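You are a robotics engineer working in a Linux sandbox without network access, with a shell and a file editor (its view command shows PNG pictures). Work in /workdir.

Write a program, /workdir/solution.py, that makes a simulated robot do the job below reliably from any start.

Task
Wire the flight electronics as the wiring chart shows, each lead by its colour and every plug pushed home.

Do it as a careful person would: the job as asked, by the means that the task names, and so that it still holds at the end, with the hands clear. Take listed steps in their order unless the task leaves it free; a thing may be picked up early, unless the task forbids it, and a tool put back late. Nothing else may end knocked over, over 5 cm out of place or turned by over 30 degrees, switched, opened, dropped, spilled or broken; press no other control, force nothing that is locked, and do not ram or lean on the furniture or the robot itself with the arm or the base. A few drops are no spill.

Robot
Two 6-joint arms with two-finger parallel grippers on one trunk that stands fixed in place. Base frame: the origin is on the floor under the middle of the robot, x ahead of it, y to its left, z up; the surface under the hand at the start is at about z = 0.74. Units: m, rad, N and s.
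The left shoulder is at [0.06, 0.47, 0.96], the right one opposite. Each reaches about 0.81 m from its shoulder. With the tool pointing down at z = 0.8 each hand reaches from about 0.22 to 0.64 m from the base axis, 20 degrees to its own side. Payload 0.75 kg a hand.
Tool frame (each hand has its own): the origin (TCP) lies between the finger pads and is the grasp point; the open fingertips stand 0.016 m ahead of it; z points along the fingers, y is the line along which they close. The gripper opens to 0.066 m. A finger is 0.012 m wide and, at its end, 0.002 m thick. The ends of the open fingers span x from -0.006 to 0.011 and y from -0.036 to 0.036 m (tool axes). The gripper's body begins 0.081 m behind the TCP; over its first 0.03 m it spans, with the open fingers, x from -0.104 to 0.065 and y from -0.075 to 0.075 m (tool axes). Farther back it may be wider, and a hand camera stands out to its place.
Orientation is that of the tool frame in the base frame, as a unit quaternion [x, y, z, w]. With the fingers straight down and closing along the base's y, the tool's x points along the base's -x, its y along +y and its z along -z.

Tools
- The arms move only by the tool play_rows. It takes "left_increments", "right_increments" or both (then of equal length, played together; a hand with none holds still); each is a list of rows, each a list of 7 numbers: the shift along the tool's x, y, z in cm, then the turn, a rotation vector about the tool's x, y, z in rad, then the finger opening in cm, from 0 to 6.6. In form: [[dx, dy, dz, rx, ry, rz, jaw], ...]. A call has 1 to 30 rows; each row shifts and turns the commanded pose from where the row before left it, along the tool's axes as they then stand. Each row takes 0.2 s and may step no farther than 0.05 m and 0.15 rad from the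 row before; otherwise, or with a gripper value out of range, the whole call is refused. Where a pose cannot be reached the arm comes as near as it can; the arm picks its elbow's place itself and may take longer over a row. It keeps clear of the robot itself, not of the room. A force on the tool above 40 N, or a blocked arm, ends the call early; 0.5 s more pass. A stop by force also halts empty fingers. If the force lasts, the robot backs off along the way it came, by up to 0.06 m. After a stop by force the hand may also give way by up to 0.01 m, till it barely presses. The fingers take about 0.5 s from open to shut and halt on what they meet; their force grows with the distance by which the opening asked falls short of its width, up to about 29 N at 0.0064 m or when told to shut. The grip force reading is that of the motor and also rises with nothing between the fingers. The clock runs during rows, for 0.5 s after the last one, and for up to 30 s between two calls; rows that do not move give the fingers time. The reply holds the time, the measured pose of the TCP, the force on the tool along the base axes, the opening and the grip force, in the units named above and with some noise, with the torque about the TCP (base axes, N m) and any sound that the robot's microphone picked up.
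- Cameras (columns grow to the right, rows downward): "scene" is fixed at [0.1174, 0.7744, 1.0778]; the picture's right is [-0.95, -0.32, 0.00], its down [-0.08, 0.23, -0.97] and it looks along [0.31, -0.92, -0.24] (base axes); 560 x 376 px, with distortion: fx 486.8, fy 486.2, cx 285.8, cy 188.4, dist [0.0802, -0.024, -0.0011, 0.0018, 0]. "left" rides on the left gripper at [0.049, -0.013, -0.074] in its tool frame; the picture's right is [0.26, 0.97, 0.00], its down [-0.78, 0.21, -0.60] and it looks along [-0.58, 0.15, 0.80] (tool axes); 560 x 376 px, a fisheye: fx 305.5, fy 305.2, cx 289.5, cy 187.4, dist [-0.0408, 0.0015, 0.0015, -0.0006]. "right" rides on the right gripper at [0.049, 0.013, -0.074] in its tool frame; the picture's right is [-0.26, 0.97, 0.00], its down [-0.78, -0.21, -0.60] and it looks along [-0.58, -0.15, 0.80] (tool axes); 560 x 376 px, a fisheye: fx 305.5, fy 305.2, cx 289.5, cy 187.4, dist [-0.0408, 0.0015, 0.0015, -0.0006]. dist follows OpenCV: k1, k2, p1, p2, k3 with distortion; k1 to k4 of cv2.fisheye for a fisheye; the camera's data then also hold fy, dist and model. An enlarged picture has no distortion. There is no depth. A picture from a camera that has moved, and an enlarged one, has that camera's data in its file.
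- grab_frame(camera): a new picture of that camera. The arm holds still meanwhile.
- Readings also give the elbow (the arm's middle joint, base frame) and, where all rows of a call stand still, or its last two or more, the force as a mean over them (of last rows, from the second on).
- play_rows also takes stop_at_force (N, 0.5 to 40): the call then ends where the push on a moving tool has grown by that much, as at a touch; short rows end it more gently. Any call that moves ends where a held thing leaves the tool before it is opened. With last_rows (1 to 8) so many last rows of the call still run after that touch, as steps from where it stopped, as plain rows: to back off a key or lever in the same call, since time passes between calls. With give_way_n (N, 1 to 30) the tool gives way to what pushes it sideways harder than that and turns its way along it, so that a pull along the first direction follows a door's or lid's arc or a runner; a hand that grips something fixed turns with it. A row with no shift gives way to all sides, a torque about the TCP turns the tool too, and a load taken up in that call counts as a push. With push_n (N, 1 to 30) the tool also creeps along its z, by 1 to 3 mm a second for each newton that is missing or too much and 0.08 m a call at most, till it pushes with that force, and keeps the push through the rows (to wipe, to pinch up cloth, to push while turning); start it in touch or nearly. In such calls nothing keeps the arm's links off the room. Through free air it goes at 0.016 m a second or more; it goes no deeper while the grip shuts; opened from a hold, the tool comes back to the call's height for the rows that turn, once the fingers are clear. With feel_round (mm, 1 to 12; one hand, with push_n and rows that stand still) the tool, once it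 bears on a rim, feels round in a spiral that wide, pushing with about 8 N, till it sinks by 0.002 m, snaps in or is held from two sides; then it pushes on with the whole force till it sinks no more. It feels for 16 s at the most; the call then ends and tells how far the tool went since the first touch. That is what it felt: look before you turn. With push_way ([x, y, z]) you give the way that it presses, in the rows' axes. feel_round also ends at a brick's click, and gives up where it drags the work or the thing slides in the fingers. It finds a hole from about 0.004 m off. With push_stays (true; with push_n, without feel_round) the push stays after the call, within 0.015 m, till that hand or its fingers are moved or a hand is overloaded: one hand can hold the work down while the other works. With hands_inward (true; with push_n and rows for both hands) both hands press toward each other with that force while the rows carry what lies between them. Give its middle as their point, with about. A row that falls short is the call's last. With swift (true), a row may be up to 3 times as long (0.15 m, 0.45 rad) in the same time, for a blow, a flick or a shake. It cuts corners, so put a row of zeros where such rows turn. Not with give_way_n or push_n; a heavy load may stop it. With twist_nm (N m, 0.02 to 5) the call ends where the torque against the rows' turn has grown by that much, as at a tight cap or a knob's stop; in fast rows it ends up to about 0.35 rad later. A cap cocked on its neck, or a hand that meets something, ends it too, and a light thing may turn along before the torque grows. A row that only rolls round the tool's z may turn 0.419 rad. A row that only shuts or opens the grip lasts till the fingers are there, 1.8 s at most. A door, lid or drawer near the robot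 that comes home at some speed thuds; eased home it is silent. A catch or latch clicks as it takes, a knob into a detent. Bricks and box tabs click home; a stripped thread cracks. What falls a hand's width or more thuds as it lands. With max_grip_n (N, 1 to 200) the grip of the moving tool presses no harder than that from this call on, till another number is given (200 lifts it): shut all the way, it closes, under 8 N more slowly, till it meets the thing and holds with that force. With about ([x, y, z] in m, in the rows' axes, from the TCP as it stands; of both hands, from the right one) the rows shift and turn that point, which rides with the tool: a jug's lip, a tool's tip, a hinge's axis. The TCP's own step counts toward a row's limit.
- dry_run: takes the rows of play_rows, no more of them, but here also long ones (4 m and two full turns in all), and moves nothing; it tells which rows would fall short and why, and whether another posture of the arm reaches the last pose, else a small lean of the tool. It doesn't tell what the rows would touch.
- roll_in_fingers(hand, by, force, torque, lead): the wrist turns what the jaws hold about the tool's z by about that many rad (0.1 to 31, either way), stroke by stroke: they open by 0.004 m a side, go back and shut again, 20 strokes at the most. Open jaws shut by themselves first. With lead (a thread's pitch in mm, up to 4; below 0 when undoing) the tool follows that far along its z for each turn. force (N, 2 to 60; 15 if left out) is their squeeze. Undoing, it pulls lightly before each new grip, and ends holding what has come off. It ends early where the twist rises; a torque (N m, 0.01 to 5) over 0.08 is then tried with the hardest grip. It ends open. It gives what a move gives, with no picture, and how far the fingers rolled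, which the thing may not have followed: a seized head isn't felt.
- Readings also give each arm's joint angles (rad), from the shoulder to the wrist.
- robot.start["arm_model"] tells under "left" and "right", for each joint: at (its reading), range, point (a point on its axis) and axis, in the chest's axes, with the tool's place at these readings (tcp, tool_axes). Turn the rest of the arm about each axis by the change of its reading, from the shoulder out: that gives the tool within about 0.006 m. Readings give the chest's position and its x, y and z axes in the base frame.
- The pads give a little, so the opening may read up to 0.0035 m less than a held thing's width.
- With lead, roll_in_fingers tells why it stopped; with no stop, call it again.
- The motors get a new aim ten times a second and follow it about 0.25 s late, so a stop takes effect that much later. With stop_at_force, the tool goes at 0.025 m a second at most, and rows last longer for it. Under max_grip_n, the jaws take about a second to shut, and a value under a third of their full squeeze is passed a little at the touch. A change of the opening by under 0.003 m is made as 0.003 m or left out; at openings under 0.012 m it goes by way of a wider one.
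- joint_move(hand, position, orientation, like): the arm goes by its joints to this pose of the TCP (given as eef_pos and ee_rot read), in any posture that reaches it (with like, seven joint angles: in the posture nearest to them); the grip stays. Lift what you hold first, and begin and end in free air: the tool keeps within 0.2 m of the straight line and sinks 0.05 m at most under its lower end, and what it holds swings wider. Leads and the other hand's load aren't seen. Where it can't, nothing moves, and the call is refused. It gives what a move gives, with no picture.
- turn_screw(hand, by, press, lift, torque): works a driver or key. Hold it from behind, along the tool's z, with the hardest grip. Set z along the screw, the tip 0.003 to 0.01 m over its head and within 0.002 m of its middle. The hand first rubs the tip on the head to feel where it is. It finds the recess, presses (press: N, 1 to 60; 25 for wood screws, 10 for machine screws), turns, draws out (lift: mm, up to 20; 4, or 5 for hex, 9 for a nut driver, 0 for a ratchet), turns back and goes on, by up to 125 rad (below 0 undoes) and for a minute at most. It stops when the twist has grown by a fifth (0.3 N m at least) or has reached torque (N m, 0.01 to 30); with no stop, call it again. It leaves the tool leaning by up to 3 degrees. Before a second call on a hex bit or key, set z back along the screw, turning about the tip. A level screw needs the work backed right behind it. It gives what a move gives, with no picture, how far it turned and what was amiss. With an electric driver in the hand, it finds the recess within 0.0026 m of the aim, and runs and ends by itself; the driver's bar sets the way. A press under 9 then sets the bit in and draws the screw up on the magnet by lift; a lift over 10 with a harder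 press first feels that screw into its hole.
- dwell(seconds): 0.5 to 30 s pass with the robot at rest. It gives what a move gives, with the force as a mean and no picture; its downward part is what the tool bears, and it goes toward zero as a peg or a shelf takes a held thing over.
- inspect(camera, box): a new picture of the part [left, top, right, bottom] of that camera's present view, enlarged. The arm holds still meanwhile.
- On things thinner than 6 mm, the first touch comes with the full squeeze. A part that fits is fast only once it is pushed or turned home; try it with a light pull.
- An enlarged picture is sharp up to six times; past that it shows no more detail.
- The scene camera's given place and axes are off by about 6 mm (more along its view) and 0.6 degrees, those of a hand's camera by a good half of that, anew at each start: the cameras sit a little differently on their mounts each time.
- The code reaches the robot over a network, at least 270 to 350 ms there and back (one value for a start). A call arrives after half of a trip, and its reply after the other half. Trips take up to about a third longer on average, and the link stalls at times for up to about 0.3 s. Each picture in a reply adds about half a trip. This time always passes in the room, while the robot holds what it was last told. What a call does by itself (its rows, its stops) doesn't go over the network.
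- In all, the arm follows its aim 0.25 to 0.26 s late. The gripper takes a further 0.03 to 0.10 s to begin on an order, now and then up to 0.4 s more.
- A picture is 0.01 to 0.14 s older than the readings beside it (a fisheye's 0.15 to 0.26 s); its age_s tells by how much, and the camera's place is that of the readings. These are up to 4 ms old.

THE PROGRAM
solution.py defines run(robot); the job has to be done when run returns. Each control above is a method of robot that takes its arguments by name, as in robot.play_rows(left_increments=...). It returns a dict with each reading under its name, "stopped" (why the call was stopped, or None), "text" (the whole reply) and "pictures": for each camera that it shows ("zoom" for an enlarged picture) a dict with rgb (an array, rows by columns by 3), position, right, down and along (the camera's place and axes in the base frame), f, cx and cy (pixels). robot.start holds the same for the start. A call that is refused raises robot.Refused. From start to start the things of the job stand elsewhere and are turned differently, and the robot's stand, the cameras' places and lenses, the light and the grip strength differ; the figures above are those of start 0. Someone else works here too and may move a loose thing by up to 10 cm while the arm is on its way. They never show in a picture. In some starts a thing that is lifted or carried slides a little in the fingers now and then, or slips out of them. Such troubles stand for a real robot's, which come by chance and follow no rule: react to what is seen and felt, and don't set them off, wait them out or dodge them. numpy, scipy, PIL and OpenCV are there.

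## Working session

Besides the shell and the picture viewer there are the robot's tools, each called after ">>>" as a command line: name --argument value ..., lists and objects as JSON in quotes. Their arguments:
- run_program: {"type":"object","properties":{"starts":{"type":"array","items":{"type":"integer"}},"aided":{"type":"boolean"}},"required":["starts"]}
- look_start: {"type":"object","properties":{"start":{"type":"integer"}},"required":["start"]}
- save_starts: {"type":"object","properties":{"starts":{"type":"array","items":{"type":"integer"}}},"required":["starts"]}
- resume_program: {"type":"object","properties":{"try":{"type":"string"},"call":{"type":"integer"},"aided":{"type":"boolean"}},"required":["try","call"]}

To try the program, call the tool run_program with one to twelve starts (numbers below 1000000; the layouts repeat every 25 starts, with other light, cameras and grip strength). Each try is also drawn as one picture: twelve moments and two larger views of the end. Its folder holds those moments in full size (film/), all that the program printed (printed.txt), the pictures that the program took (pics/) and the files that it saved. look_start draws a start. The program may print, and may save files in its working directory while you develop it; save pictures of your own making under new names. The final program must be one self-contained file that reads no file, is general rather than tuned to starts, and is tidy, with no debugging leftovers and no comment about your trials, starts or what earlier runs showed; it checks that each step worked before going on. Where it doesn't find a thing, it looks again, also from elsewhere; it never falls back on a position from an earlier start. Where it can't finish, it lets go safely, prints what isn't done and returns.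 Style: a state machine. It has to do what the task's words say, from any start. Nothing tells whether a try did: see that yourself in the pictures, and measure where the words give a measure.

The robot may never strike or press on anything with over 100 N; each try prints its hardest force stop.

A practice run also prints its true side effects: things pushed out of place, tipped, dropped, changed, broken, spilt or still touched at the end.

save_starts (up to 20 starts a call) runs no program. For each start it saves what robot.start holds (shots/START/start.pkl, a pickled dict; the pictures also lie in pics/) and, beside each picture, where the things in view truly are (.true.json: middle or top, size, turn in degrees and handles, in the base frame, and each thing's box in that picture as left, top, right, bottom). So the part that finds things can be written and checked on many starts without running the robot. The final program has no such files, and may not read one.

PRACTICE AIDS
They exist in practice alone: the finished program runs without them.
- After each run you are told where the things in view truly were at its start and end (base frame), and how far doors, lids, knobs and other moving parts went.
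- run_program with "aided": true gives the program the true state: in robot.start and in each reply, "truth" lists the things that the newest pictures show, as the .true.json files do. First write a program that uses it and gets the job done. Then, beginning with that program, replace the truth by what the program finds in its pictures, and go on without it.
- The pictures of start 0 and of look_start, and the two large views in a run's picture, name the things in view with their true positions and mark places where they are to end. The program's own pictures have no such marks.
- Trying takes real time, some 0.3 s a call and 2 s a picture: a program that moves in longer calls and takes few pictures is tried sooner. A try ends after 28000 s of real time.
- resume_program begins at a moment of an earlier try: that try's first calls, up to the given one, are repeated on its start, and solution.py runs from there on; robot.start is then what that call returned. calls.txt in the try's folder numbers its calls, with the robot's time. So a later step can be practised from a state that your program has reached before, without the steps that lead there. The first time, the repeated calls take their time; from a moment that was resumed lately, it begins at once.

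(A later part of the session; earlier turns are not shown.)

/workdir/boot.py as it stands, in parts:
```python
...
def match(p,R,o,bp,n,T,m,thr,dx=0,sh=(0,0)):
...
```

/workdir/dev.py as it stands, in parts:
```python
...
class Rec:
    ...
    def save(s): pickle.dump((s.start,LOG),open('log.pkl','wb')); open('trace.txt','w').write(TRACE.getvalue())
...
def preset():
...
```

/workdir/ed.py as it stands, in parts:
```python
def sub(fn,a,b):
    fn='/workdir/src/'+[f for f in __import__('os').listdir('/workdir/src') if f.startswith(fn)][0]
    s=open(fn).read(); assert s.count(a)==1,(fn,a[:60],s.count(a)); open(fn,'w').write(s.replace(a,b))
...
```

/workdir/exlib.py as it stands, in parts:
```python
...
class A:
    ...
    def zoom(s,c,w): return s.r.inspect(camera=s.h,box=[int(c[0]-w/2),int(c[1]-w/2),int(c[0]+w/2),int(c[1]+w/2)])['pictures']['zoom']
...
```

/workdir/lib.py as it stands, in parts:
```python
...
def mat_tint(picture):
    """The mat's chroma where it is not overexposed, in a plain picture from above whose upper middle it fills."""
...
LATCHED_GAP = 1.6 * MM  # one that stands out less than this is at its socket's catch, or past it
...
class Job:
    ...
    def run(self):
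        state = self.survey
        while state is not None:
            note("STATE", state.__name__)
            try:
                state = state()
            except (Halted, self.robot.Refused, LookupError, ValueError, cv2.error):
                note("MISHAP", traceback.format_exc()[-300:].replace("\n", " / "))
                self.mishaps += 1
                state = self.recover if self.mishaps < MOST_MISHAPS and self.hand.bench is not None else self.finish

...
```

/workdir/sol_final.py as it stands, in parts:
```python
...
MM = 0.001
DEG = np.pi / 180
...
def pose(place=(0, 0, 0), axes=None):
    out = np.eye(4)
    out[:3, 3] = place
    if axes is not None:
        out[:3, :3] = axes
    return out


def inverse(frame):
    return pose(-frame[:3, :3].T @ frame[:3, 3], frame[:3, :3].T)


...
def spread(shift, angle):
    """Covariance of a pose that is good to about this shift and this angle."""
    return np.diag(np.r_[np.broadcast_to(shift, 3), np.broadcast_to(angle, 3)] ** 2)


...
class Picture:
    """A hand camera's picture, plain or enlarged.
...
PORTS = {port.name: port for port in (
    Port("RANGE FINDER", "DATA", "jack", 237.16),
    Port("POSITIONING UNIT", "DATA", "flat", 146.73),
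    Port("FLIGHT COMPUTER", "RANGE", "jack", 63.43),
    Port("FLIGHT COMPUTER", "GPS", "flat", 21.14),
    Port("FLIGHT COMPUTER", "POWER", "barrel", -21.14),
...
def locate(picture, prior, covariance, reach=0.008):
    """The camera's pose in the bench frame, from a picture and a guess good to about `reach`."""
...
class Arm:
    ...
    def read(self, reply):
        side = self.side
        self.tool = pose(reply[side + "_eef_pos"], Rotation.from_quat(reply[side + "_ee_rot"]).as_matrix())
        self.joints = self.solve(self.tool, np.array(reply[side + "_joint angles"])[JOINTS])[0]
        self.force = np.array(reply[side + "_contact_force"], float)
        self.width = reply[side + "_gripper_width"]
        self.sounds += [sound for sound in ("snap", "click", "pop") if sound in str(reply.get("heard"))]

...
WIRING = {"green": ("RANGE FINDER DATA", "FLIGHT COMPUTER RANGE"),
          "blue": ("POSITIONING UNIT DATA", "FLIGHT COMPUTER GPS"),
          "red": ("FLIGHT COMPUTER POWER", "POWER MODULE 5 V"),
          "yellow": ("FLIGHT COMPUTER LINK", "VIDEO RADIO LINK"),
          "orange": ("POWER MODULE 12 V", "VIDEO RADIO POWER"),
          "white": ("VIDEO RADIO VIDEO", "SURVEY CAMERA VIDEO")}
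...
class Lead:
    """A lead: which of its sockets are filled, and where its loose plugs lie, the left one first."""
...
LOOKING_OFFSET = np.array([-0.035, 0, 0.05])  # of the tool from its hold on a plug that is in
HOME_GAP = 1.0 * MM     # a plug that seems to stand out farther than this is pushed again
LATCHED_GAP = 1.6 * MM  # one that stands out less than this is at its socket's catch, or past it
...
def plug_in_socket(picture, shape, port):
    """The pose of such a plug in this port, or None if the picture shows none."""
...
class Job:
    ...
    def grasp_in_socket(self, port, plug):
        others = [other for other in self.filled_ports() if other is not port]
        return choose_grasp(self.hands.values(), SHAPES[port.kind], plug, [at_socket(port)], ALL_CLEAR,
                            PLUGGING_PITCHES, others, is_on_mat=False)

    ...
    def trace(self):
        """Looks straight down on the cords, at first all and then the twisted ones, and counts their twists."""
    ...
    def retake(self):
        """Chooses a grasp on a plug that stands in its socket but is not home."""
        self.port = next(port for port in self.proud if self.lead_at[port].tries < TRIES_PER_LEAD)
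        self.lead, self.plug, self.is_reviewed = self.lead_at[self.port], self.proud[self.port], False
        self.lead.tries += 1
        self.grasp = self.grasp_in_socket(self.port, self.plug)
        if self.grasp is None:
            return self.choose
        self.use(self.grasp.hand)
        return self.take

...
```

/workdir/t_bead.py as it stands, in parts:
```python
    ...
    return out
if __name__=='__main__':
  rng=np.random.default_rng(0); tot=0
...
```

```bash
cd /workdir && sed -n 2005,2040p solution.py && cat > t_end.py <<'E'
import sys,glob,json,os,cv2,numpy as np,importlib.util
from multiprocessing import Pool
G={'__name__':'sol'}; exec(compile(open('sol_final.py').read(),'sol','exec'),G)
globals().update({k:v for k,v in G.items() if not k.startswith('__')})
def load(f):
    d=json.load(open(f[:-4]+'.json')); d['rgb']=cv2.imread(f)[:,:,::-1]; return Picture(d)
COL={}
for c in WIRING:
    L=Lead(c)
    for p in L.ports: COL[p.name]=L
def one(d):
    s=int(d.split('start')[1])%25
    x=0.557-0.05*(s in(0,5,10)); y=-0.0155-0.05*(s in (15,19))
    fs=sorted(glob.glob(d+'/pics/*zoom.png'),key=lambda f:int(os.path.basename(f).split('_')[0]))[-12:]
    out=[]
    for f,port in zip(fs,PORTS.values()):
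        pic=load(f); L=COL[port.name]
        try: pic.mat=None
        except Exception: pass
        doubt=spread([0.012,0.012,0.006],3*DEG)
        fix=max((locate(pic,inverse(pose([x+dx,y+dy,0.737]))@pic.read,doubt,0.03) for dx in(-0.01,0.01) for dy in (-0.008,0.008)),key=lambda f:f.support*f.is_sound)
        if not fix.is_sound: out.append('  ?  '); continue
        pic.camera,pic.doubt=fix.camera,fix.covariance
        try:
            pl=plug_in_socket(pic,L.shape,port)
            out.append(' none' if pl is None else '%5.1f'%(-1000*pl[0,3]))
        except Exception as e: out.append(repr(e)[:30])
    return d[-3:],out
if __name__=='__main__':
    with Pool(4) as P:
        for r in P.imap(one,sorted(glob.glob('runs/%s_start*'%sys.argv[1]))): print(r[0],' '.join(r[1]),flush=True)
E
timeout 500 python3 t_end.py 047
```

```text
        self.twists = {frozenset(pair): twist_between(maps, *((lead.colour, courses[lead]) for lead in pair))
                       for pair in pairs}
        self.traced_row = [plug.lead for plug in loose_row(self.leads)]
        return self.choose

    def review(self):
        """Goes to the nearest socket that wants checking and examines it."""
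        port = min(self.unchecked, key=lambda port: abs(port.place[1] - self.hand.place()[1, 3]))
        self.unchecked.discard(port)
        grasp = self.grasp_in_socket(port, at_socket(port))
        if grasp is not None:
            self.use(grasp.hand)
            self.hand.jaw = 0.045
            place = shifted(grasp.place(at_socket(port)), LOOKING_OFFSET)
            for nearer in (0, 0.015):
                self.travel(shifted(place, -nearer * EZ))
                self.examine(port)
                if port in self.filled_ports() and port not in self.proud:
                    break
        self.unchecked.discard(port)
        return self.choose

    def search(self):
        """Looks for a plug that is not accounted for, first round where it was last seen."""
        lead = next(lead for lead in self.leads if lead.has_lost_plug())
        offset = 0.045 * (lead.tries // 4 % 2) * EY
        points = [point for point in [lead.last_place * [1, 1, 0]] + [point + offset for point in SEARCH_GRID]
                  if all(np.linalg.norm(point - other) > 0.04 for other in self.searched)]
        if points:
            self.look_at_mat(min(points, key=lambda point: np.linalg.norm(point - lead.last_place)))
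        else:
            lead.tries, self.searched = lead.tries + 4, []
            self.unchecked.update(lead.ports)
        return self.choose

    def find(self):
211 TypeError("'NoneType' object i TypeError("'NoneType' object i TypeError("'NoneType' object i TypeError("'NoneType' object i   ?     ?   TypeError("'NoneType' object i   ?     ?     ?     ?   TypeError("'NoneType' object i
212 TypeError("'NoneType' object i   ?   TypeError("'NoneType' object i TypeError("'NoneType' object i TypeError("'NoneType' object i   ?   TypeError("'NoneType' object i TypeError("'NoneType' object i TypeError("'NoneType' object i TypeError("'NoneType' object i TypeError("'NoneType' object i   ?  
213 TypeError("'NoneType' object i TypeError("'NoneType' object i TypeError("'NoneType' object i TypeError("'NoneType' object i TypeError("'NoneType' object i TypeError("'NoneType' object i TypeError("'NoneType' object i TypeError("'NoneType' object i TypeError("'NoneType' object i   ?   TypeError("'NoneType' object i TypeError("'NoneType' object i
214 TypeError("'NoneType' object i TypeError("'NoneType' object i TypeError("'NoneType' object i TypeError("'NoneType' object i   ?     ?   TypeError("'NoneType' object i TypeError("'NoneType' object i   ?   TypeError("'NoneType' object i   ?   TypeError("'NoneType' object i
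215 TypeError("'NoneType' object i TypeError("'NoneType' object i   ?   TypeError("'NoneType' object i TypeError("'NoneType' object i   ?     ?   TypeError("'NoneType' object i   ?   TypeError("'NoneType' object i TypeError("'NoneType' object i   ?  
216 TypeError("'NoneType' object i   ?   TypeError("'NoneType' object i   ?     ?   TypeError("'NoneType' object i TypeError("'NoneType' object i   ?   TypeError("'NoneType' object i TypeError("'NoneType' object i TypeError("'NoneType' object i TypeError("'NoneType' object i
217 TypeError("'NoneType' object i TypeError("'NoneType' object i TypeError("'NoneType' object i TypeError("'NoneType' object i TypeError("'NoneType' object i TypeError("'NoneType' object i TypeError("'NoneType' object i TypeError("'NoneType' object i TypeError("'NoneType' object i TypeError("'NoneType' object i TypeError("'NoneType' object i TypeError("'NoneType' object i
218 TypeError("'NoneType' object i TypeError("'NoneType' object i TypeError("'NoneType' object i   ?   TypeError("'NoneType' object i   ?   TypeError("'NoneType' object i TypeError("'NoneType' object i   ?   TypeError("'NoneType' object i TypeError("'NoneType' object i TypeError("'NoneType' object i
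219 TypeError("'NoneType' object i   ?   TypeError("'NoneType' object i TypeError("'NoneType' object i TypeError("'NoneType' object i TypeError("'NoneType' object i TypeError("'NoneType' object i TypeError("'NoneType' object i TypeError("'NoneType' object i TypeError("'NoneType' object i TypeError("'NoneType' object i TypeError("'NoneType' object i
220 TypeError("'NoneType' object i   ?   TypeError("'NoneType' object i TypeError("'NoneType' object i TypeError("'NoneType' object i TypeError("'NoneType' object i TypeError("'NoneType' object i TypeError("'NoneType' object i   ?   TypeError("'NoneType' object i TypeError("'NoneType' object i TypeError("'NoneType' object i
221 TypeError("'NoneType' object i   ?   TypeError("'NoneType' object i TypeError("'NoneType' object i   ?     ?   TypeError("'NoneType' object i TypeError("'NoneType' object i   ?   TypeError("'NoneType' object i   ?   TypeError("'NoneType' object i
222 TypeError("'NoneType' object i   ?   TypeError("'NoneType' object i TypeError("'NoneType' object i   ?   TypeError("'NoneType' object i   ?   TypeError("'NoneType' object i TypeError("'NoneType' object i TypeError("'NoneType' object i   ?     ?  
```

```bash
cd /workdir && cat dev.py; cat build.sh; diff dev.py dev_clean.py && echo same; sed -n '/^class Arm/,/def forward/p' solution.py; sed -n '/^class Hand/,/def photograph/p' solution.py
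```

```text
# ======== development wrapper ========
import pickle, time, io, glob, traceback
np.set_printoptions(suppress=True,precision=1,linewidth=250)
LOG=[]; TRACE=io.StringIO(); REPLAY=None; REC=None; LIMIT=1300
def fmt(x):
    if isinstance(x,np.ndarray):
        if x.shape==(4,4): x=np.r_[x[:3,3]*1000,turn_of(x[:3,:3])/DEG]
        elif x.shape==(6,) and np.abs(x[:3]).max()<0.3 and np.abs(x).max()<1: x=x*[1e3,1e3,1e3,57.3,57.3,57.3]
        return '['+' '.join('%.1f'%v for v in x.ravel())+']'
    return str(x)
def note(*a): print(REC.n if REC else 0,*map(fmt,a),file=TRACE)
class Rec:
    def __init__(s,r):
        s.r=r; s.n=0; s.Refused=r.Refused; s.start=r.start; s.old=[]
        if REPLAY:
            s.start,L=pickle.load(open(glob.glob('/workdir/runs/%s/log.pkl'%REPLAY[0])[0],'rb')); s.old=L[:REPLAY[1]]
        s.last=s.start
    def __getattr__(s,name):
        def f(**k):
            if s.n>=LIMIT: raise RuntimeError('call limit')
            if s.n<len(s.old):
                n0,k0,o,_=s.old[s.n]; assert n0==name,(s.n,n0,name)
                for key in k:
                    if key.endswith('increments') and (np.shape(k[key])!=np.shape(k0.get(key)) or not np.allclose(k[key],k0[key],atol=2e-3)): note('REPLAY DIFFERS')
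                k=k0
            else: o=getattr(s.r,name)(**k)
            s.n+=1
            if 'clock' in o:
                s.last=o
                extra=[l for l in o['text'].split('\n') if 'out of reach' in l or not l.startswith(('left','right','chest','clock','stops so'))]
                if extra or o['stopped']: note('  TEXT t=%.0f'%o['clock'],o['stopped'] or '',' / '.join(extra)[:260])
            LOG.append((name,k,o,s.last))
            return o
        return f
    def save(s): pickle.dump((s.start,LOG),open('log.pkl','wb')); open('trace.txt','w').write(TRACE.getvalue())
final_run=run
def run(robot):
    global REC
    REC=Rec(robot)
    try: final_run(REC)
    except Exception: print(traceback.format_exc()[-120:]); note(traceback.format_exc())
    finally: REC.save()
PRESET=None; ONLY=None; TINTS=None
def preset():
    init=Job.__init__
    def patched(s,robot):
        init(s,robot); s.is_reviewed=True
        for name in PRESET: port=PORTS[name]; s.lead_at[port].filled.append(port)
        for side in TINTS or (): s.hands[side].tint=np.array(TINTS[side])
        for lead in s.leads:
            if ONLY and lead.colour not in ONLY: lead.tries=99
    Job.__init__=patched
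def describe(row,plan):
    out=[]
    for moves,cleared in plan:
        was={(p.lead,p.number):p for p in row}
        out.append(' '.join('%s%d@%d'%(p.lead.colour[0],p.lead.ports.index(p.port),round(p.y*1000)) for p in cleared if p!=was[p.lead,p.number])+' '+''.join('%s%d'%(p.lead.colour[0].upper(),p.lead.ports.index(p.port)) for p in moves))
        row=cleared
    return ','.join(out)
#!/bin/bash
# build.sh -> lib.py + solution.py with dev wrapper;  build.sh final -> clean solution.py
cd /workdir
cat src/a_*.py src/[c-y]_*.py > tmp/body.py
cat src/[a-y]_*.py > lib.py; echo -e "\ndef note(*a): pass" >> lib.py; sed -n "/^def describe/,\$p" dev.py >> lib.py
if [ "$1" == final ]; then cat src/[a-y]_*.py | grep -v '^ *note(' > solution.py
else cat src/[a-y]_*.py dev.py > solution.py; fi
python3 -m py_compile solution.py && rm -rf __pycache__
same
class Arm:
    """One arm. Its joints have play, so it keeps apart what it told and what it reads."""

    def __init__(self, robot, side):
        self.robot, self.side = robot, side
        start = robot.start
        model = start["arm_model"][side]
        chest = pose(start["chest position"], square(np.transpose(start["chest axes"])))
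        self.zero = np.array(model["at"])[JOINTS]
        self.limits = np.array(model["range"])[JOINTS]
        self.limits[2, 0] = LEAST_BEND
        self.pivots = apply(chest, np.array(model["point"])[JOINTS])
        self.axes = unit(np.array(model["axis"])[JOINTS] @ chest[:3, :3].T)
        self.zero_tool = chest @ pose(model["tcp"], square(np.transpose(model["tool_axes"])))
        self.sounds = []
        self.read(start)
        self.aim, self.aim_joints, self.sag = self.tool, self.joints, SAG.copy()
        self.jaw = OPEN

    def forward(self, joints):
class Hand(Arm):
    """An arm that tracks, by the labels in its pictures, how far its readings are off.

    A `place` is a true pose of the tool in the bench frame.
    """

    def __init__(self, robot, side):
        super().__init__(robot, side)
        self.read(robot.dwell(seconds=1.0))
        self.lens = Picture(robot.grab_frame(camera=side)["pictures"][side])
        self.mount = self.true_mount = inverse(self.tool) @ self.lens.read
        self.mounts, self.tint = [], mat_tint(self.lens)
        self.calibrate(self.lens)
        self.set_bench(None)
        self.is_parked = False

    def calibrate(self, picture):
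        mount = self.mount
        for _ in range(2):
            mount, match = mount_by_fingertips(picture, mount, self.width)
        if match > 0.75:
            self.mounts.append(mount[:3, 3])
            self.true_mount = pose(np.median(self.mounts, axis=0), mount[:3, :3])

    def set_bench(self, bench):
        self.bench, self.last_seen_from = bench, self.tool
        self.errors, self.covariance = np.zeros(len(ERROR_SIZES)), np.diag(ERROR_SIZES ** 2)

    def leftover(self):
        return self.errors[9:] + np.r_[self.errors[6:9], 0, 0, 0]

    def camera(self):
        twist = inverse(self.forward(self.joints)[0]) @ self.forward(self.joints + self.errors[:6])[0]
        return stepped(inverse(self.bench) @ self.tool @ twist @ self.true_mount, self.leftover())

    def place(self):
        return self.camera() @ inverse(self.true_mount)

    def in_base(self, place):
        return self.bench @ stepped(place @ self.true_mount, -self.leftover()) @ inverse(self.true_mount)

    def reading_at(self, place):
        joints = self.solve(self.in_base(place), self.home_joints(place))[0]
        return self.in_base(place) @ inverse(self.forward(joints)[0]) @ self.forward(joints - self.errors[:6])[0]

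    def move(self, *places, stride):
        self.is_parked = False
        self.go(*map(self.reading_at, places), stride=stride)

    def shift(self, *steps):
        """Shifts the command, without any turn, by each (vector in the bench's axes, rows)."""
        aims = [self.aim]
        for vector, rows in steps:
            step = np.r_[self.bench[:3, :3] @ vector / rows, 0, 0, 0]
            for _ in range(rows):
                aims.append(stepped(aims[-1], step))
        self.play(aims[1:] + aims[-1:] * SETTLING_ROWS)

    def press(self, rest, force, point):
        """Commands beyond the pose `rest` so that the soft joints push this point of the tool toward the units.

        The waist is softest. Where it would have to wind up too far, the socket bears a side load.
        """
        tool, slopes = self.forward(self.joints)
        slopes = slopes[:3] + np.cross(slopes[3:].T, tool[:3, :3] @ point).T
        ahead, aside = self.bench[:3, :2].T @ slopes
        most = LONGEST_WIND_UP * STIFFNESS[0] / np.linalg.norm(slopes[:, 0])
        side_load = (np.clip(force * ahead[0], -most, most) - force * ahead[0]) / aside[0]
        joints = self.solve(rest, self.aim_joints)[0] + (force * ahead + side_load * aside) / STIFFNESS
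        self.play(line(self.aim, self.forward(joints)[0], 0.01))
        if np.linalg.norm(self.force) > NEAR_FORCE_LIMIT:
            self.confirm_push()

    def confirm_push(self):
        """Near its force limit the robot may take a push off untold. Then the force falls with no way made."""
        push, before, wind_up = self.force, self.tool, (self.aim - self.tool)[:3, 3]
        self.play([self.aim] * 2)
        if self.force @ wind_up > 0.4 * push @ wind_up and (before - self.tool)[:3, 3] @ unit(push) < 1.5 * MM:
            self.aim, self.aim_joints = self.tool, self.joints
            raise Halted("the push was taken off")

    def relax(self):
        self.play(line(self.aim, self.forward(self.joints - self.sag)[0], 0.04, 0.12))

    def photograph(self, points=None, widest=140):
```

>>> save_starts --starts '[214]'

```text
shots/214: start.pkl, pics/000_scene.true.json, pics/000_right.true.json, pics/000_left.true.json
```

```bash
cd /workdir && sed -n 266,465p src/j_job.py
```

```text
        held, match = fit(0, 0, 1, 3 * MM) if is_first else fit(0, 0, 0.25, 0.9 * MM)
        if match < 0.68:
            guesses = itertools.product(np.array([0, -12, 12, -25, 25]) * DEG, np.array([0, -4, 4]) * MM)
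            best = max((fit(pivot, slide, 1, 2.5 * MM) for pivot, slide in guesses), key=lambda found: found[1])
            if best[1] > match + 0.05:
                held, match = best
        if match > 0.5:
            self.held = held
        hide_plug(picture, shape, inverse(hand.true_mount) @ self.held, 0.8 * MM)
        fix = hand.orient(picture)
        note("held", self.held, "%.2f" % match, "tip", self.tip())
        return match > 0.5, fix.is_sound

    def press(self, force):
        """Pushes the held plug straight ahead from where it has got to.

        The plug can swivel between the pads, so the arm has to be steered to keep them at the socket's height.
        """
        hand = self.hand
        tool, aim = self.centred
        ahead = hand.bench[:3, 0] @ (hand.tool - tool)[:3, 3]
        rise = apply(hand.place() @ self.held, -self.grasp.station * EX)[2] - SOCKET_HEIGHT
        rise = np.clip(rise, -2 * MM, 2 * MM) * (force > 5)
        self.centred[1] = aim = shifted(aim, -0.25 * rise * EZ)
        hand.press(shifted(aim, ahead * hand.bench[:3, 0] - 2.2 * rise * EZ), force, self.held[:3, 3])
        note("push", force, self.tip(), hand.force, "rise %.1f" % (1000 * rise))

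    def heard(self, *sounds):
        """Whether one of these sounds came since this was last asked."""
        is_heard = any(sound in sounds for hand in self.hands.values() for sound in hand.sounds)
        for hand in self.hands.values():
            hand.sounds = [sound for sound in hand.sounds if sound not in sounds]
        return is_heard

    # ----- states that look and decide

    def survey(self):
        """Finds the row of units by its labels, how far each hand's readings are off, and the plugs."""
        shots, self.is_lost = [], False
        for back, pitch in ((0.0, 5 * DEG), (0.05, 15 * DEG)):
            for side, y in SURVEY:
                hand = self.hands[side]
                hand.jaw, hand.is_parked = OPEN, False
                hand.go(pose([0.345 - back, y, 0.92], tool_axes(0, pitch)), stride=0.04)
                wide = hand.photograph()
                hand.calibrate(wide)
                close = hand.photograph([[-0.012, -0.038, 0.016], [-0.012, 0.038, 0.016], [-0.07, 0, 0.016]])
                shots.append((hand, wide, close, search_bench(close)))
                note("survey", side, "%.2f %d" % (shots[-1][3].support, shots[-1][3].is_sound), hand.true_mount)
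            good = [(hand, close, fix) for hand, _, close, fix in shots if fix.is_sound and fix.support > 1.6]
            if len({hand for hand, _, _ in good}) == 2:
                break
        if not good:
            print("The row of units was not found.")
            return self.finish
        bench = bench_from([(close.read, fix.camera) for _, close, fix in good])
        note("bench", bench)
        for hand in self.hands.values():
            readings = hand.tool, hand.joints
            hand.set_bench(bench)
            for close, fix in [shot[1:] for shot in good if shot[0] is hand]:
                hand.read_from(close)
                hand.adopt(fix)
            for wide, close in [shot[1:3] for shot in shots if shot[0] is hand]:
                hand.read_from(close)
                hand.orient(close)
                wide.camera = close.camera
                self.record_plugs(wide)
            hand.tool, hand.joints = readings
        return self.choose

    def choose(self):
        """Decides what to do next."""
        self.port = self.wanted = self.spot = None
        if self.is_lost:
            self.park(self.hand)
            return self.survey
        if self.heard("pop"):
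            self.unchecked.update(self.filled_ports())
        if self.unchecked:
            return self.review
        if any(self.lead_at[port].tries < TRIES_PER_LEAD for port in self.proud):
            return self.retake
        if any(lead.has_lost_plug() for lead in self.leads):
            return self.search
        row, self.searched = loose_row(self.leads), []
        if row and self.combings_left:
            return self.comb
        if row:
            plug, self.wanted = next_step(row, self.filled_ports())
            self.lead, self.number, self.port, self.is_reviewed = plug.lead, plug.number, plug.port, False
            self.lead.tries, self.lead.shifts = self.lead.tries + 1, self.lead.shifts + (self.wanted is not None)
            note("=====", self.lead.colour, self.port.name, "(aside)" * (self.wanted is not None))
            return self.find
        if self.is_reviewed:
            return self.finish
        self.is_reviewed = True
        self.unchecked.update(PORTS.values())
        return self.review

    def comb(self):
        """Chooses a move that helps to part leads which lie threaded through each other, till none is left."""
        row = loose_row(self.leads)
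        if [plug.lead for plug in row] != self.traced_row:
            return self.trace
        step = next_pass(row, self.twists)
        if step is None:
            self.combings_left = 0
            return self.choose
        plug, self.wanted = step
        self.lead, self.number, self.port = plug.lead, plug.number, plug.port
        self.combings_left -= 1
        note("=====", self.lead.colour, self.port.name, "(comb)")
        return self.find

    def trace(self):
        """Looks straight down on the cords, at first all and then the twisted ones, and counts their twists."""
        leads = [lead for lead in self.leads if len(lead.loose) == 2]
        if self.traced_row is not None:
            leads = [lead for lead in leads if any(twist and lead in pair for pair, twist in self.twists.items())]
        ends = [apply(plug, -back * EX)[1] for lead in leads for plug in lead.loose for back in (0, 0.1, 0.2)]
        views = [(side, y) for side in CORD_VIEWS for y in CORD_VIEWS[side] if any(abs(y - end) < 0.1 for end in ends)]
        pictures = []
        for side, y in views[::1 if self.hand.side == "right" else -1]:
            hand, axes = self.hands[side], tool_axes(0, -25 * DEG)
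            place = pose([-0.27, y, 0.23] - axes @ hand.true_mount[:3, 3], axes)
            if hand.ease([place]) > 0.3:
                self.use(hand)
                hand.jaw = OPEN
                self.travel(place)
                pictures.append(hand.photograph(apply(inverse(place), np.array([[-0.4, y, 0], [0, y, 0]])), 186))
                pictures[-1].camera = hand.camera()
        maps = map_cords(pictures)
        courses = {lead: trace_cord(maps, lead.colour, lead.loose) for lead in leads}
        pairs = itertools.combinations([lead for lead in leads if courses[lead] is not None], 2)
        self.twists = {frozenset(pair): twist_between(maps, *((lead.colour, courses[lead]) for lead in pair))
                       for pair in pairs}
        self.traced_row = [plug.lead for plug in loose_row(self.leads)]
        note("twists", {"".join(sorted(lead.colour[0] for lead in pair)): twist for pair, twist in self.twists.items() if twist})
        return self.choose

    def review(self):
        """Goes to the nearest socket that wants checking and examines it."""
        port = min(self.unchecked, key=lambda port: abs(port.place[1] - self.hand.place()[1, 3]))
        self.unchecked.discard(port)
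        grasp = self.grasp_in_socket(port, at_socket(port))
        if grasp is not None:
            self.use(grasp.hand)
            self.hand.jaw = 0.045
            place = shifted(grasp.place(at_socket(port)), LOOKING_OFFSET)
            for nearer in (0, 0.015):
                self.travel(shifted(place, -nearer * EZ))
                self.examine(port)
                if port in self.filled_ports() and port not in self.proud:
                    break
        self.unchecked.discard(port)
        return self.choose

    def search(self):
        """Looks for a plug that is not accounted for, first round where it was last seen."""
        lead = next(lead for lead in self.leads if lead.has_lost_plug())
        offset = 0.045 * (lead.tries // 4 % 2) * EY
        points = [point for point in [lead.last_place * [1, 1, 0]] + [point + offset for point in SEARCH_GRID]
                  if all(np.linalg.norm(point - other) > 0.04 for other in self.searched)]
        if points:
            self.look_at_mat(min(points, key=lambda point: np.linalg.norm(point - lead.last_place)))
        else:
            lead.tries, self.searched = lead.tries + 4, []
            self.unchecked.update(lead.ports)
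        return self.choose

    def find(self):
        """Looks at the chosen plug from above."""
        lead = self.lead
        plug = lead.loose[self.number]
        lead.last_place, self.replans = middle_of(plug), 0
        is_seen = self.look_at_mat(middle_of(plug))
        self.number = number = lead.nearest(plug)
        if number is None:
            return self.choose
        match = 0
        if is_seen:
            fingers = self.view.hidden
            hide_other_leads(self.view, lead.colour, 2)
            doubt = spread([4 * MM, 4 * MM, MM], [DEG, DEG, 8 * DEG]) + np.diag(np.diag(self.view.doubt))
            plug, match, self.lie = fit_either_way(self.view, lead.shape, lead.loose[number], doubt, 4 * MM)
            self.view.hidden = fingers
            self.rooms = free_room(self.view, self.lie, plug)
        note("found", plug, "edge" * bool(is_seen and self.lie.is_on_edge), "%.2f" % match)
        if match < 0.35:
            del lead.loose[number]
            return self.choose
        lead.loose[number] = pose([*plug[:2, 3], lead.shape.height / 2], turn(heading(plug[:3, 0]) * EZ))
        is_unmoved = self.grasp is not None and distance(plug, self.plug) < 0.008
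        self.plug, self.shunned = plug, self.shunned | {self.grasp.station} if is_unmoved else set()
        return self.plan

    def plan(self):
        """Chooses a grasp that serves for plugging in, or else one for laying the plug better."""
```

```bash
cd /workdir && ./build.sh && cat >> solution.py <<'E'

def run(robot):
    global REC, PRESET, TINTS
    start=pickle.load(open('/workdir/shots/214/start.pkl','rb'))
    REC=Rec(robot); REC.start=dict(robot.start,arm_model=start['arm_model'])
    for k in ('chest position','chest axes'): REC.start.setdefault(k,start[k])
    PRESET=list(PORTS); TINTS={s:mat_tint(Picture(start['pictures'][s])) for s in ('left','right')}
    preset()
    try:
        job=Job(REC)
        job.is_reviewed=False
        for port in PORTS.values():
            if not port.name.endswith('COMPUTER POWER'): job.leeway[port]=LATCHED_GAP
        job.run()
    except Exception: print(traceback.format_exc()[-300:])
    finally:
        REC.save()
        for l in TRACE.getvalue().split('\n'):
            if ' gap ' in l or 'TEXT' in l or ' push ' in l or '=====' in l or 'MISHAP' in l: print(l[:150])
E
python3 -c "
import lib; print(list(lib.PORTS))"; python3 -m py_compile solution.py; rm -rf __pycache__; ls -la shots/214
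```

```text
['RANGE FINDER DATA', 'POSITIONING UNIT DATA', 'FLIGHT COMPUTER RANGE', 'FLIGHT COMPUTER GPS', 'FLIGHT COMPUTER POWER', 'FLIGHT COMPUTER LINK', 'POWER MODULE 5 V', 'POWER MODULE 12 V', 'VIDEO RADIO POWER', 'VIDEO RADIO LINK', 'VIDEO RADIO VIDEO', 'SURVEY CAMERA VIDEO']
total 1868
drwxr-xr-x  3 agent agent    4096 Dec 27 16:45 .
drwxr-xr-x 28 agent agent    4096 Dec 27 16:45 ..
drwxr-xr-x  2 agent agent    4096 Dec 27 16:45 pics
-rw-r--r--  1 agent agent 1900051 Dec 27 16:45 start.pkl
```

>>> resume_program --try "runs/047_start214" --call 480

```text
start 214: the program ran to its end; ended at 947 s after 90 calls; force stops 0; side effects: none; picture: runs/049_start214/film.png
truly, at the start (base frame, m): green lead middle [0.378, 0.104, 0.742]; green plug middle [0.503, 0.119, 0.745], turned -96.0 degrees; green plug middle [0.497, 0.064, 0.745], turned -96.0 degrees; blue lead middle [0.364, 0.254, 0.742]; blue plug middle [0.487, 0.239, 0.745], turned -110.0 degrees; blue plug middle [0.467, 0.186, 0.745], turned -110.0 degrees; red lead middle [0.367, -0.196, 0.742]; red plug middle [0.482, -0.15, 0.746], turned -81.0 degrees; red plug middle [0.49, -0.205, 0.746], turned -81.0 degrees; yellow lead middle [0.391, -0.035, 0.742]; yellow plug middle [0.513, -0.008, 0.746], turned -91.0 degrees; yellow plug middle [0.512, -0.064, 0.746], turned -91.0 degrees; orange lead middle [0.266, -0.324, 0.741]; orange plug middle [0.384, -0.358, 0.746], turned -119.0 degrees; orange plug middle [0.357, -0.406, 0.746], turned -119.0 degrees; white lead middle [0.384, -0.372, 0.746]
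truly, at the end (base frame, m): green lead middle [0.431, 0.132, 0.757]; green plug middle [0.548, 0.22, 0.772], turned -90.0 degrees; green plug middle [0.548, 0.048, 0.772], turned -90.0 degrees; blue lead middle [0.43, 0.084, 0.756]; blue plug middle [0.545, 0.13, 0.772], turned -90.0 degrees; blue plug middle [0.545, 0.006, 0.772], turned -91.0 degrees; red lead middle [0.428, -0.103, 0.755]; red plug middle [0.546, -0.036, 0.772], turned -90.0 degrees; red plug middle [0.545, -0.153, 0.773], turned -91.0 degrees; yellow lead middle [0.439, -0.196, 0.758]; yellow plug middle [0.547, -0.079, 0.772], turned -89.0 degrees; yellow plug middle [0.547, -0.315, 0.772], turned -90.0 degrees; orange lead middle [0.427, -0.226, 0.755]; orange plug middle [0.545, -0.197, 0.773], turned -90.0 degrees; orange plug middle [0.545, -0.272, 0.773], turned -90.0 degrees; white lead middle [0.428, -0.412, 0.758]
19 gap RANGE FINDER DATA [-0.5 9.9] [0.5 0.3 -0.3 0.9 1.3 0.3]
21 gap POSITIONING UNIT DATA [-0.2 9.6] [0.2 0.9 -0.5 1.8 0.6 1.3]
23 gap FLIGHT COMPUTER RANGE [-0.8 9.7] [0.8 0.2 -0.7 -0.7 1.8 0.1]
25 gap FLIGHT COMPUTER GPS [-0.7 9.9] [0.7 0.4 -0.7 -0.1 2.2 -0.7]
28 gap FLIGHT COMPUTER POWER [1.1 9.5] [-1.1 -0.1 0.1 0.7 2.1 1.0]
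30 gap FLIGHT COMPUTER POWER [0.8 9.6] [-0.8 -0.1 0.0 0.2 1.4 0.9]
32 gap FLIGHT COMPUTER LINK [-0.1 9.6] [0.1 -0.3 -0.4 0.7 1.2 0.5]
34 gap POWER MODULE 5 V [-1.1 9.8] [1.1 -0.1 -0.7 0.2 1.4 0.2]
36 gap POWER MODULE 12 V [-0.2 9.8] [0.2 -0.1 -0.1 3.4 1.8 0.4]
38 gap VIDEO RADIO POWER [0.5 9.8] [-0.5 -0.0 0.4 2.9 1.6 0.7]
40 gap VIDEO RADIO LINK [0.2 9.9] [-0.2 -0.2 -0.0 -0.2 2.6 -0.2]
42 gap VIDEO RADIO VIDEO [-0.5 9.5] [0.5 -0.3 0.0 0.2 0.2 0.0]
44 gap SURVEY CAMERA VIDEO [-0.6 9.8] [0.6 -0.3 -0.1 0.1 -1.1 0.2]
44 ===== red FLIGHT COMPUTER POWER (retake)
46 gap FLIGHT COMPUTER POWER [0.5 9.6] [-0.5 -0.2 -0.1 0.1 0.9 1.2]
51 push 7 [8.7 0.2 1.0 0.1 -1.1 0.5] [-8.6 -0.3 6.0] rise 0.3
53 push 9 [8.8 0.2 0.9 -0.0 -1.0 0.5] [-26.6 -17.6 7.3] rise 0.5
54 push 11 [8.9 0.2 0.8 0.1 -1.0 0.4] [-15.7 -4.0 6.9] rise 0.4
55 push 13 [9.0 0.3 0.6 0.2 -1.0 0.4] [-13.1 4.6 5.3] rise 0.3
56 push 15 [9.1 0.2 0.5 0.2 -1.0 0.4] [-26.7 -10.8 5.5] rise 0.1
58 push 17 [9.1 0.2 0.4 0.0 -0.9 0.2] [-31.8 -16.4 6.5] rise 0.0
63 gap FLIGHT COMPUTER POWER [-0.2 9.8] [0.2 0.0 0.0 0.8 0.3 -0.2]
65 gap FLIGHT COMPUTER POWER [0.5 9.8] [-0.5 0.1 0.5 3.3 0.8 -0.2]
67 gap FLIGHT COMPUTER LINK [-0.1 9.7] [0.1 -0.3 -0.3 0.7 1.2 0.6]
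69 gap POWER MODULE 5 V [-1.0 9.7] [1.0 -0.1 -0.8 0.1 1.4 0.3]
71 gap POWER MODULE 12 V [-0.2 9.8] [0.2 -0.0 -0.1 3.0 1.7 0.5]
73 gap VIDEO RADIO POWER [0.3 9.6] [-0.3 -0.1 0.2 1.7 1.6 0.7]
75 gap VIDEO RADIO LINK [-0.2 9.9] [0.2 -0.2 -0.3 0.2 1.7 -0.1]
77 gap VIDEO RADIO VIDEO [-0.5 9.7] [0.5 -0.3 0.0 0.2 0.3 0.0]
79 gap SURVEY CAMERA VIDEO [-0.6 9.8] [0.6 -0.3 -0.1 0.0 -1.2 0.2]
82 gap FLIGHT COMPUTER GPS [-0.6 9.9] [0.6 0.4 -0.6 -0.1 2.3 -0.8]
84 gap FLIGHT COMPUTER RANGE [-0.1 9.8] [0.1 0.0 -0.3 -2.7 2.5 0.1]
86 gap POSITIONING UNIT DATA [-0.0 9.6] [0.0 0.7 -0.2 0.9 0.2 1.0]
88 gap RANGE FINDER DATA [-0.4 9.6] [0.4 0.2 -0.1 0.4 -0.1 -0.3]
```

```bash
cd /workdir && cp sol_final.py solution.py && cat t_gs.py | head -30; ls runs | cut -d_ -f1 | sort | uniq -c | tail -22 | tr '\n' ' '; cat > t_gd.py <<'E'
import sys,glob,re,numpy as np,collections
first=collections.defaultdict(list); last=collections.defaultdict(list); rep=[]
for run in sys.argv[1:]:
  for d in sorted(glob.glob('runs/%s_start*'%run)):
    try: T=open(d+'/trace.txt').read().split('\n')
    except Exception: continue
    seq=collections.defaultdict(list); cur=None
    for l in T:
        m=re.match(r'(\d+) gap (.*?) \[(\S+) (\S+)\]',l)
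        if m: seq[m[2]].append(float(m[3]))
        m=re.match(r'\d+ ===== \w+ (.*?) \(retake\)',l)
        if m: seq[m[1]].append('R'); cur=m[1]
        if 'snap' in l and cur: seq[cur].append('s')
        if '=====' in l and 'retake' not in l: cur=None
    for k,v in seq.items():
        n=[x for x in v if not isinstance(x,str)]
        first[k].append(n[0]); last[k].append(n[-1])
        if 'R' in v or max(n)>0.55: rep.append((d[5:],k,v))
for k in first: print('%-24s first %.2f +- %.2f  last %.2f +- %.2f'%(k,np.median(first[k]),1.48*np.median(abs(first[k]-np.median(first[k]))),np.median(last[k]),1.48*np.median(abs(last[k]-np.median(last[k])))))
a=np.concatenate(list(last.values())); print(len(a),np.histogram(a,[-3,-1,-.5,0,.25,.45,.55,.65,.75,.85,1.05,3])[0])
for r in rep: print(*r)
E
python3 t_gd.py 042 045
```

```text
import sys,re,collections,glob,numpy as np
F=collections.defaultdict(list)
for d in sorted(glob.glob('runs/'+sys.argv[1])):
    D=collections.defaultdict(list)
    for l in open(d+'/trace.txt'):
        if ' gap ' not in l: continue
        name=''.join(x[0] if x.isalpha() and len(x)>1 else x for x in l.split('[')[0].split()[2:]); v=re.findall(r'\[([^\]]*)\]',l); g,m=map(float,v[0].split())
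        if m>6 and g<3: D[name].append(g)
    print(d[5:].replace('_start',':'),' '.join('%s%s'%(k,'/'.join('%.1f'%x for x in (v[0],v[-1]))) for k,v in sorted(D.items())))
    for k,v in D.items(): F[k].append((v[0],v[-1]))
for k,v in sorted(F.items()): v=np.array(v); print(k,np.median(v,0),v.std(0).round(2))
      8 027       8 028      12 029       8 030      12 031      12 032      12 033       8 034      12 035       1 036       1 037       1 038       1 039       1 040       1 041      12 042       1 043       1 044      12 045       1 046      12 047       1 049 FLIGHT COMPUTER GPS      first -0.20 +- 0.30  last -0.25 +- 0.37
POSITIONING UNIT DATA    first 0.20 +- 0.30  last 0.00 +- 0.30
FLIGHT COMPUTER RANGE    first 0.20 +- 1.18  last -0.20 +- 0.44
RANGE FINDER DATA        first -0.55 +- 0.15  last -0.50 +- 0.30
FLIGHT COMPUTER POWER    first 0.00 +- 0.59  last 0.15 +- 0.30
POWER MODULE 5 V         first -0.65 +- 0.37  last -0.60 +- 0.30
POWER MODULE 12 V        first -0.75 +- 0.37  last -0.55 +- 0.44
VIDEO RADIO POWER        first -0.10 +- 0.37  last -0.10 +- 0.44
VIDEO RADIO VIDEO        first -0.40 +- 0.30  last -0.20 +- 0.37
SURVEY CAMERA VIDEO      first -0.50 +- 0.15  last -0.35 +- 0.22
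FLIGHT COMPUTER LINK     first 0.05 +- 0.30  last 0.00 +- 0.30
VIDEO RADIO LINK         first -0.05 +- 0.22  last 0.00 +- 0.22
288 [  1  54 126  58  22  12   8   4   3   0   0]
042_start187 VIDEO RADIO VIDEO [0.6, 0.6]
042_start189 FLIGHT COMPUTER RANGE [4.0, 'R', 4.0, 's', -0.3, -0.3]
042_start191 FLIGHT COMPUTER POWER [1.2, 'R', 0.2, 0.7]
042_start191 FLIGHT COMPUTER RANGE [4.8, 'R', 4.7, 's', 0.5, -0.2]
042_start191 FLIGHT COMPUTER GPS [1.0, 0.8]
042_start193 FLIGHT COMPUTER RANGE [3.8, 'R', 3.7, 's', 0.0, -0.5]
042_start193 FLIGHT COMPUTER POWER [0.3, 0.6]
042_start193 VIDEO RADIO VIDEO [0.4, 0.7]
042_start194 FLIGHT COMPUTER GPS [0.9, 0.5]
042_start195 POSITIONING UNIT DATA [0.6, 0.0]
042_start195 FLIGHT COMPUTER POWER [0.6, 0.8]
042_start195 VIDEO RADIO LINK [3.3, 'R', 3.3, 's', -0.2, 0.3]
042_start196 FLIGHT COMPUTER GPS [4.0, 'R', 4.3, 's', 0.3, 0.3]
042_start196 POSITIONING UNIT DATA [0.1, 0.6]
042_start196 FLIGHT COMPUTER RANGE [5.3, 'R', 5.3, 's', 0.6, -0.0]
042_start196 FLIGHT COMPUTER LINK [0.7, 0.6]
042_start198 POSITIONING UNIT DATA [0.8, 0.6]
045_start199 FLIGHT COMPUTER POWER [0.6, 0.4]
045_start199 VIDEO RADIO POWER [0.5, 0.8]
045_start199 VIDEO RADIO LINK [0.1, 0.6]
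045_start200 FLIGHT COMPUTER GPS [0.3, 0.7]
045_start200 FLIGHT COMPUTER RANGE [7.2, 'R', 7.6, 's', -1.0, -0.7]
045_start201 FLIGHT COMPUTER RANGE [4.4, 'R', 4.1, 's', -0.2, -0.2]
045_start202 POSITIONING UNIT DATA [0.5, 0.6]
045_start203 FLIGHT COMPUTER LINK [3.4, 'R', 3.4, 's', 0.1, -0.0]
045_start204 FLIGHT COMPUTER POWER [0.7, 0.5]
045_start204 FLIGHT COMPUTER LINK [0.7, 0.0]
045_start205 FLIGHT COMPUTER LINK [4.9, 'R', 5.3, 's', -0.0, 0.1]
045_start206 FLIGHT COMPUTER RANGE [0.6, 0.3]
045_start207 FLIGHT COMPUTER POWER [0.4, 0.7]
045_start207 VIDEO RADIO LINK [2.5, 'R', 2.3, 's', -0.2, -0.0]
045_start207 FLIGHT COMPUTER RANGE [4.8, 'R', 4.4, 's', -0.7, -0.3]
045_start208 FLIGHT COMPUTER POWER [1.0, 'R', 0.4, 0.2]
045_start208 FLIGHT COMPUTER RANGE [0.0, 0.6]
045_start210 FLIGHT COMPUTER RANGE [1.5, 'R', 1.2, 's', -0.6, -0.1]
```

```bash
cd /workdir && md5sum solution.py sol_final.py && diff -rq src src_047 && echo "src unchanged"; ls runs | tail -3; grep -n "TRIES_PER_LEAD\|leeway" src/*.py | cut -c1-170; cat ed.py
```

```text
d943fa92bf79e5c0665ca9411a45e941  solution.py
d943fa92bf79e5c0665ca9411a45e941  sol_final.py
src unchanged
047_start221
047_start222
049_start214
src/d_plug.py:11:# Each lead: its kind of plug, and its hue, the leeway in that, and its least saturation against the mat.
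src/d_plug.py:88:    _, hue, leeway, least = LEADS[colour]
src/d_plug.py:94:    return ramp(saturation, least, 0.8 * least) * ramp(-off_hue, -leeway, 10)
src/i_order.py:15:TRIES_PER_LEAD = 16
src/i_order.py:45:        return len(self.filled) + len(self.loose) < 2 and self.tries < TRIES_PER_LEAD
src/i_order.py:80:    row = [plug for lead in leads if lead.tries < TRIES_PER_LEAD for plug in lead.loose_plugs()]
src/j_job.py:67:        self.leeway = {}         # for each plug that was pushed home, how far out it may seem and still count so
src/j_job.py:158:        elif -plug[0, 3] + lead.shape.width * abs(skew(plug)) > self.leeway.get(port, -np.inf):
src/j_job.py:348:        if any(self.lead_at[port].tries < TRIES_PER_LEAD for port in self.proud):
src/j_job.py:530:        self.port = next(port for port in self.proud if self.lead_at[port].tries < TRIES_PER_LEAD)
src/j_job.py:720:        was_home = self.leeway.pop(port, None) is not None
src/j_job.py:722:            self.leeway[port] = LATCHED_GAP if was_home and not has_snapped else HOME_GAP
def sub(fn,a,b):
    fn='/workdir/src/'+[f for f in __import__('os').listdir('/workdir/src') if f.startswith(fn)][0]
    s=open(fn).read(); assert s.count(a)==1,(fn,a[:60],s.count(a)); open(fn,'w').write(s.replace(a,b))
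def between(fn,a,b,new):
    fn='/workdir/src/'+[f for f in __import__('os').listdir('/workdir/src') if f.startswith(fn)][0]
    s=open(fn).read(); assert s.count(a)==1,(a,s.count(a)); i=s.index(a); j=s.index(b,i+1) if b else len(s); open(fn,'w').write(s[:i]+new+s[j:])
```

```bash
cd /workdir && PYTHONPATH=. python3 - <<'E'
from ed import *
sub('j_','HOME_GAP = 1.0 * MM ','HOME_GAP = 0.7 * MM ')
sub('j_','''        self.lead.tries += 1
        self.grasp = self.grasp_in_socket(self.port, self.plug)
''','''        self.lead.tries += 1
        if self.port in self.leeway:
            self.leeway[self.port] = -np.inf  # once in doubt, it is pushed however it looks from nearer
        self.grasp = self.grasp_in_socket(self.port, self.plug)
''')
E
cp sol_final.py sol_047.py
./build.sh && cat >> solution.py <<'E'

def run(robot):
    global REC, PRESET, TINTS
    start=pickle.load(open('/workdir/shots/214/start.pkl','rb'))
    REC=Rec(robot); REC.start=dict(robot.start,arm_model=start['arm_model'])
    for k in ('chest position','chest axes'): REC.start.setdefault(k,start[k])
    PRESET=list(PORTS); TINTS={s:mat_tint(Picture(start['pictures'][s])) for s in ('left','right')}
    preset()
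    try:
        job=Job(REC)
        job.is_reviewed=False
        for port in PORTS.values(): job.leeway[port]=HOME_GAP
        job.run()
    except Exception: print(traceback.format_exc()[-300:])
    finally:
        REC.save()
        for l in TRACE.getvalue().split('\n'):
            if ' gap ' in l and 'COMPUTER POWER' in l or 'TEXT' in l or ' push ' in l or '=====' in l or 'MISHAP' in l: print(l[:110])
E
python3 -m py_compile solution.py; rm -rf __pycache__; diff -r src src_047
```

```text
diff -r src/j_job.py src_047/j_job.py
9c9
< HOME_GAP = 0.7 * MM     # a plug that seems to stand out farther than this is pushed again
---
> HOME_GAP = 1.0 * MM     # a plug that seems to stand out farther than this is pushed again
533,534d532
<         if self.port in self.leeway:
<             self.leeway[self.port] = -np.inf  # once in doubt, it is pushed however it looks from nearer
```

>>> resume_program --try "runs/047_start214" --call 480

```text
start 214: the program ran to its end; ended at 945 s after 87 calls; force stops 0; side effects: none; picture: runs/050_start214/film.png
truly, at the start (base frame, m): green lead middle [0.378, 0.104, 0.742]; green plug middle [0.503, 0.119, 0.745], turned -96.0 degrees; green plug middle [0.497, 0.064, 0.745], turned -96.0 degrees; blue lead middle [0.364, 0.254, 0.742]; blue plug middle [0.487, 0.239, 0.745], turned -110.0 degrees; blue plug middle [0.467, 0.186, 0.745], turned -110.0 degrees; red lead middle [0.367, -0.196, 0.742]; red plug middle [0.482, -0.15, 0.746], turned -81.0 degrees; red plug middle [0.49, -0.205, 0.746], turned -81.0 degrees; yellow lead middle [0.391, -0.035, 0.742]; yellow plug middle [0.513, -0.008, 0.746], turned -91.0 degrees; yellow plug middle [0.512, -0.064, 0.746], turned -91.0 degrees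; orange lead middle [0.266, -0.324, 0.741]; orange plug middle [0.384, -0.358, 0.746], turned -119.0 degrees; orange plug middle [0.357, -0.406, 0.746], turned -119.0 degrees; white lead middle [0.384, -0.372, 0.746]
truly, at the end (base frame, m): green lead middle [0.431, 0.132, 0.757]; green plug middle [0.548, 0.22, 0.772], turned -90.0 degrees; green plug middle [0.548, 0.048, 0.772], turned -90.0 degrees; blue lead middle [0.43, 0.084, 0.756]; blue plug middle [0.545, 0.13, 0.772], turned -90.0 degrees; blue plug middle [0.545, 0.006, 0.772], turned -91.0 degrees; red lead middle [0.428, -0.103, 0.755]; red plug middle [0.546, -0.036, 0.772], turned -90.0 degrees; red plug middle [0.545, -0.153, 0.773], turned -91.0 degrees; yellow lead middle [0.439, -0.196, 0.758]; yellow plug middle [0.547, -0.079, 0.772], turned -89.0 degrees; yellow plug middle [0.547, -0.315, 0.772], turned -90.0 degrees; orange lead middle [0.427, -0.226, 0.755]; orange plug middle [0.545, -0.197, 0.773], turned -90.0 degrees; orange plug middle [0.545, -0.272, 0.773], turned -90.0 degrees; white lead middle [0.428, -0.412, 0.758]
28 gap FLIGHT COMPUTER POWER [0.9 9.6] [-0.9 -0.1 0.0 -0.4 1.8 1.0]
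30 gap FLIGHT COMPUTER POWER [1.4 9.4] [-1.4 -0.1 0.3 -1.7 2.1 0.9]
44 ===== red FLIGHT COMPUTER POWER (retake)
46 gap FLIGHT COMPUTER POWER [0.7 9.3] [-0.7 -0.1 -0.0 -0.6 1.0 1.1]
51 push 7 [8.7 -0.4 -0.1 0.3 0.2 -0.7] [-12.3 -4.5 4.1] rise -0.1
52 push 9 [8.8 -0.3 -0.1 0.2 0.2 -0.5] [-25.6 -18.3 4.9] rise -0.0
53 push 11 [8.9 -0.4 -0.3 0.1 0.3 -0.7] [-23.5 -13.5 4.1] rise -0.0
55 push 13 [8.9 -0.4 -0.3 0.1 0.3 -0.7] [-30.2 -16.9 4.7] rise -0.1
60 gap FLIGHT COMPUTER POWER [0.2 9.3] [-0.2 0.1 0.3 0.6 1.0 -0.3]
62 gap FLIGHT COMPUTER POWER [-0.3 9.3] [0.3 -0.0 -0.0 0.1 0.5 -0.2]
```

```bash
cd /workdir && ./build.sh final && cp solution.py sol_final.py && rm -rf src_051 && cp -r src src_051 && diff sol_047.py solution.py; awk 'length>120' solution.py | wc -l; grep -n "note(\|open(\|pickle\|traceback" solution.py | head; md5sum solution.py
```

```text
1623c1623
< HOME_GAP = 1.0 * MM     # a plug that seems to stand out farther than this is pushed again
---
> HOME_GAP = 0.7 * MM     # a plug that seems to stand out farther than this is pushed again
2128a2129,2130
>         if self.port in self.leeway:
>             self.leeway[self.port] = -np.inf  # once in doubt, it is pushed however it looks from nearer
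0
d1f7c73a69efc5644ec7e29b276beb16  solution.py
```

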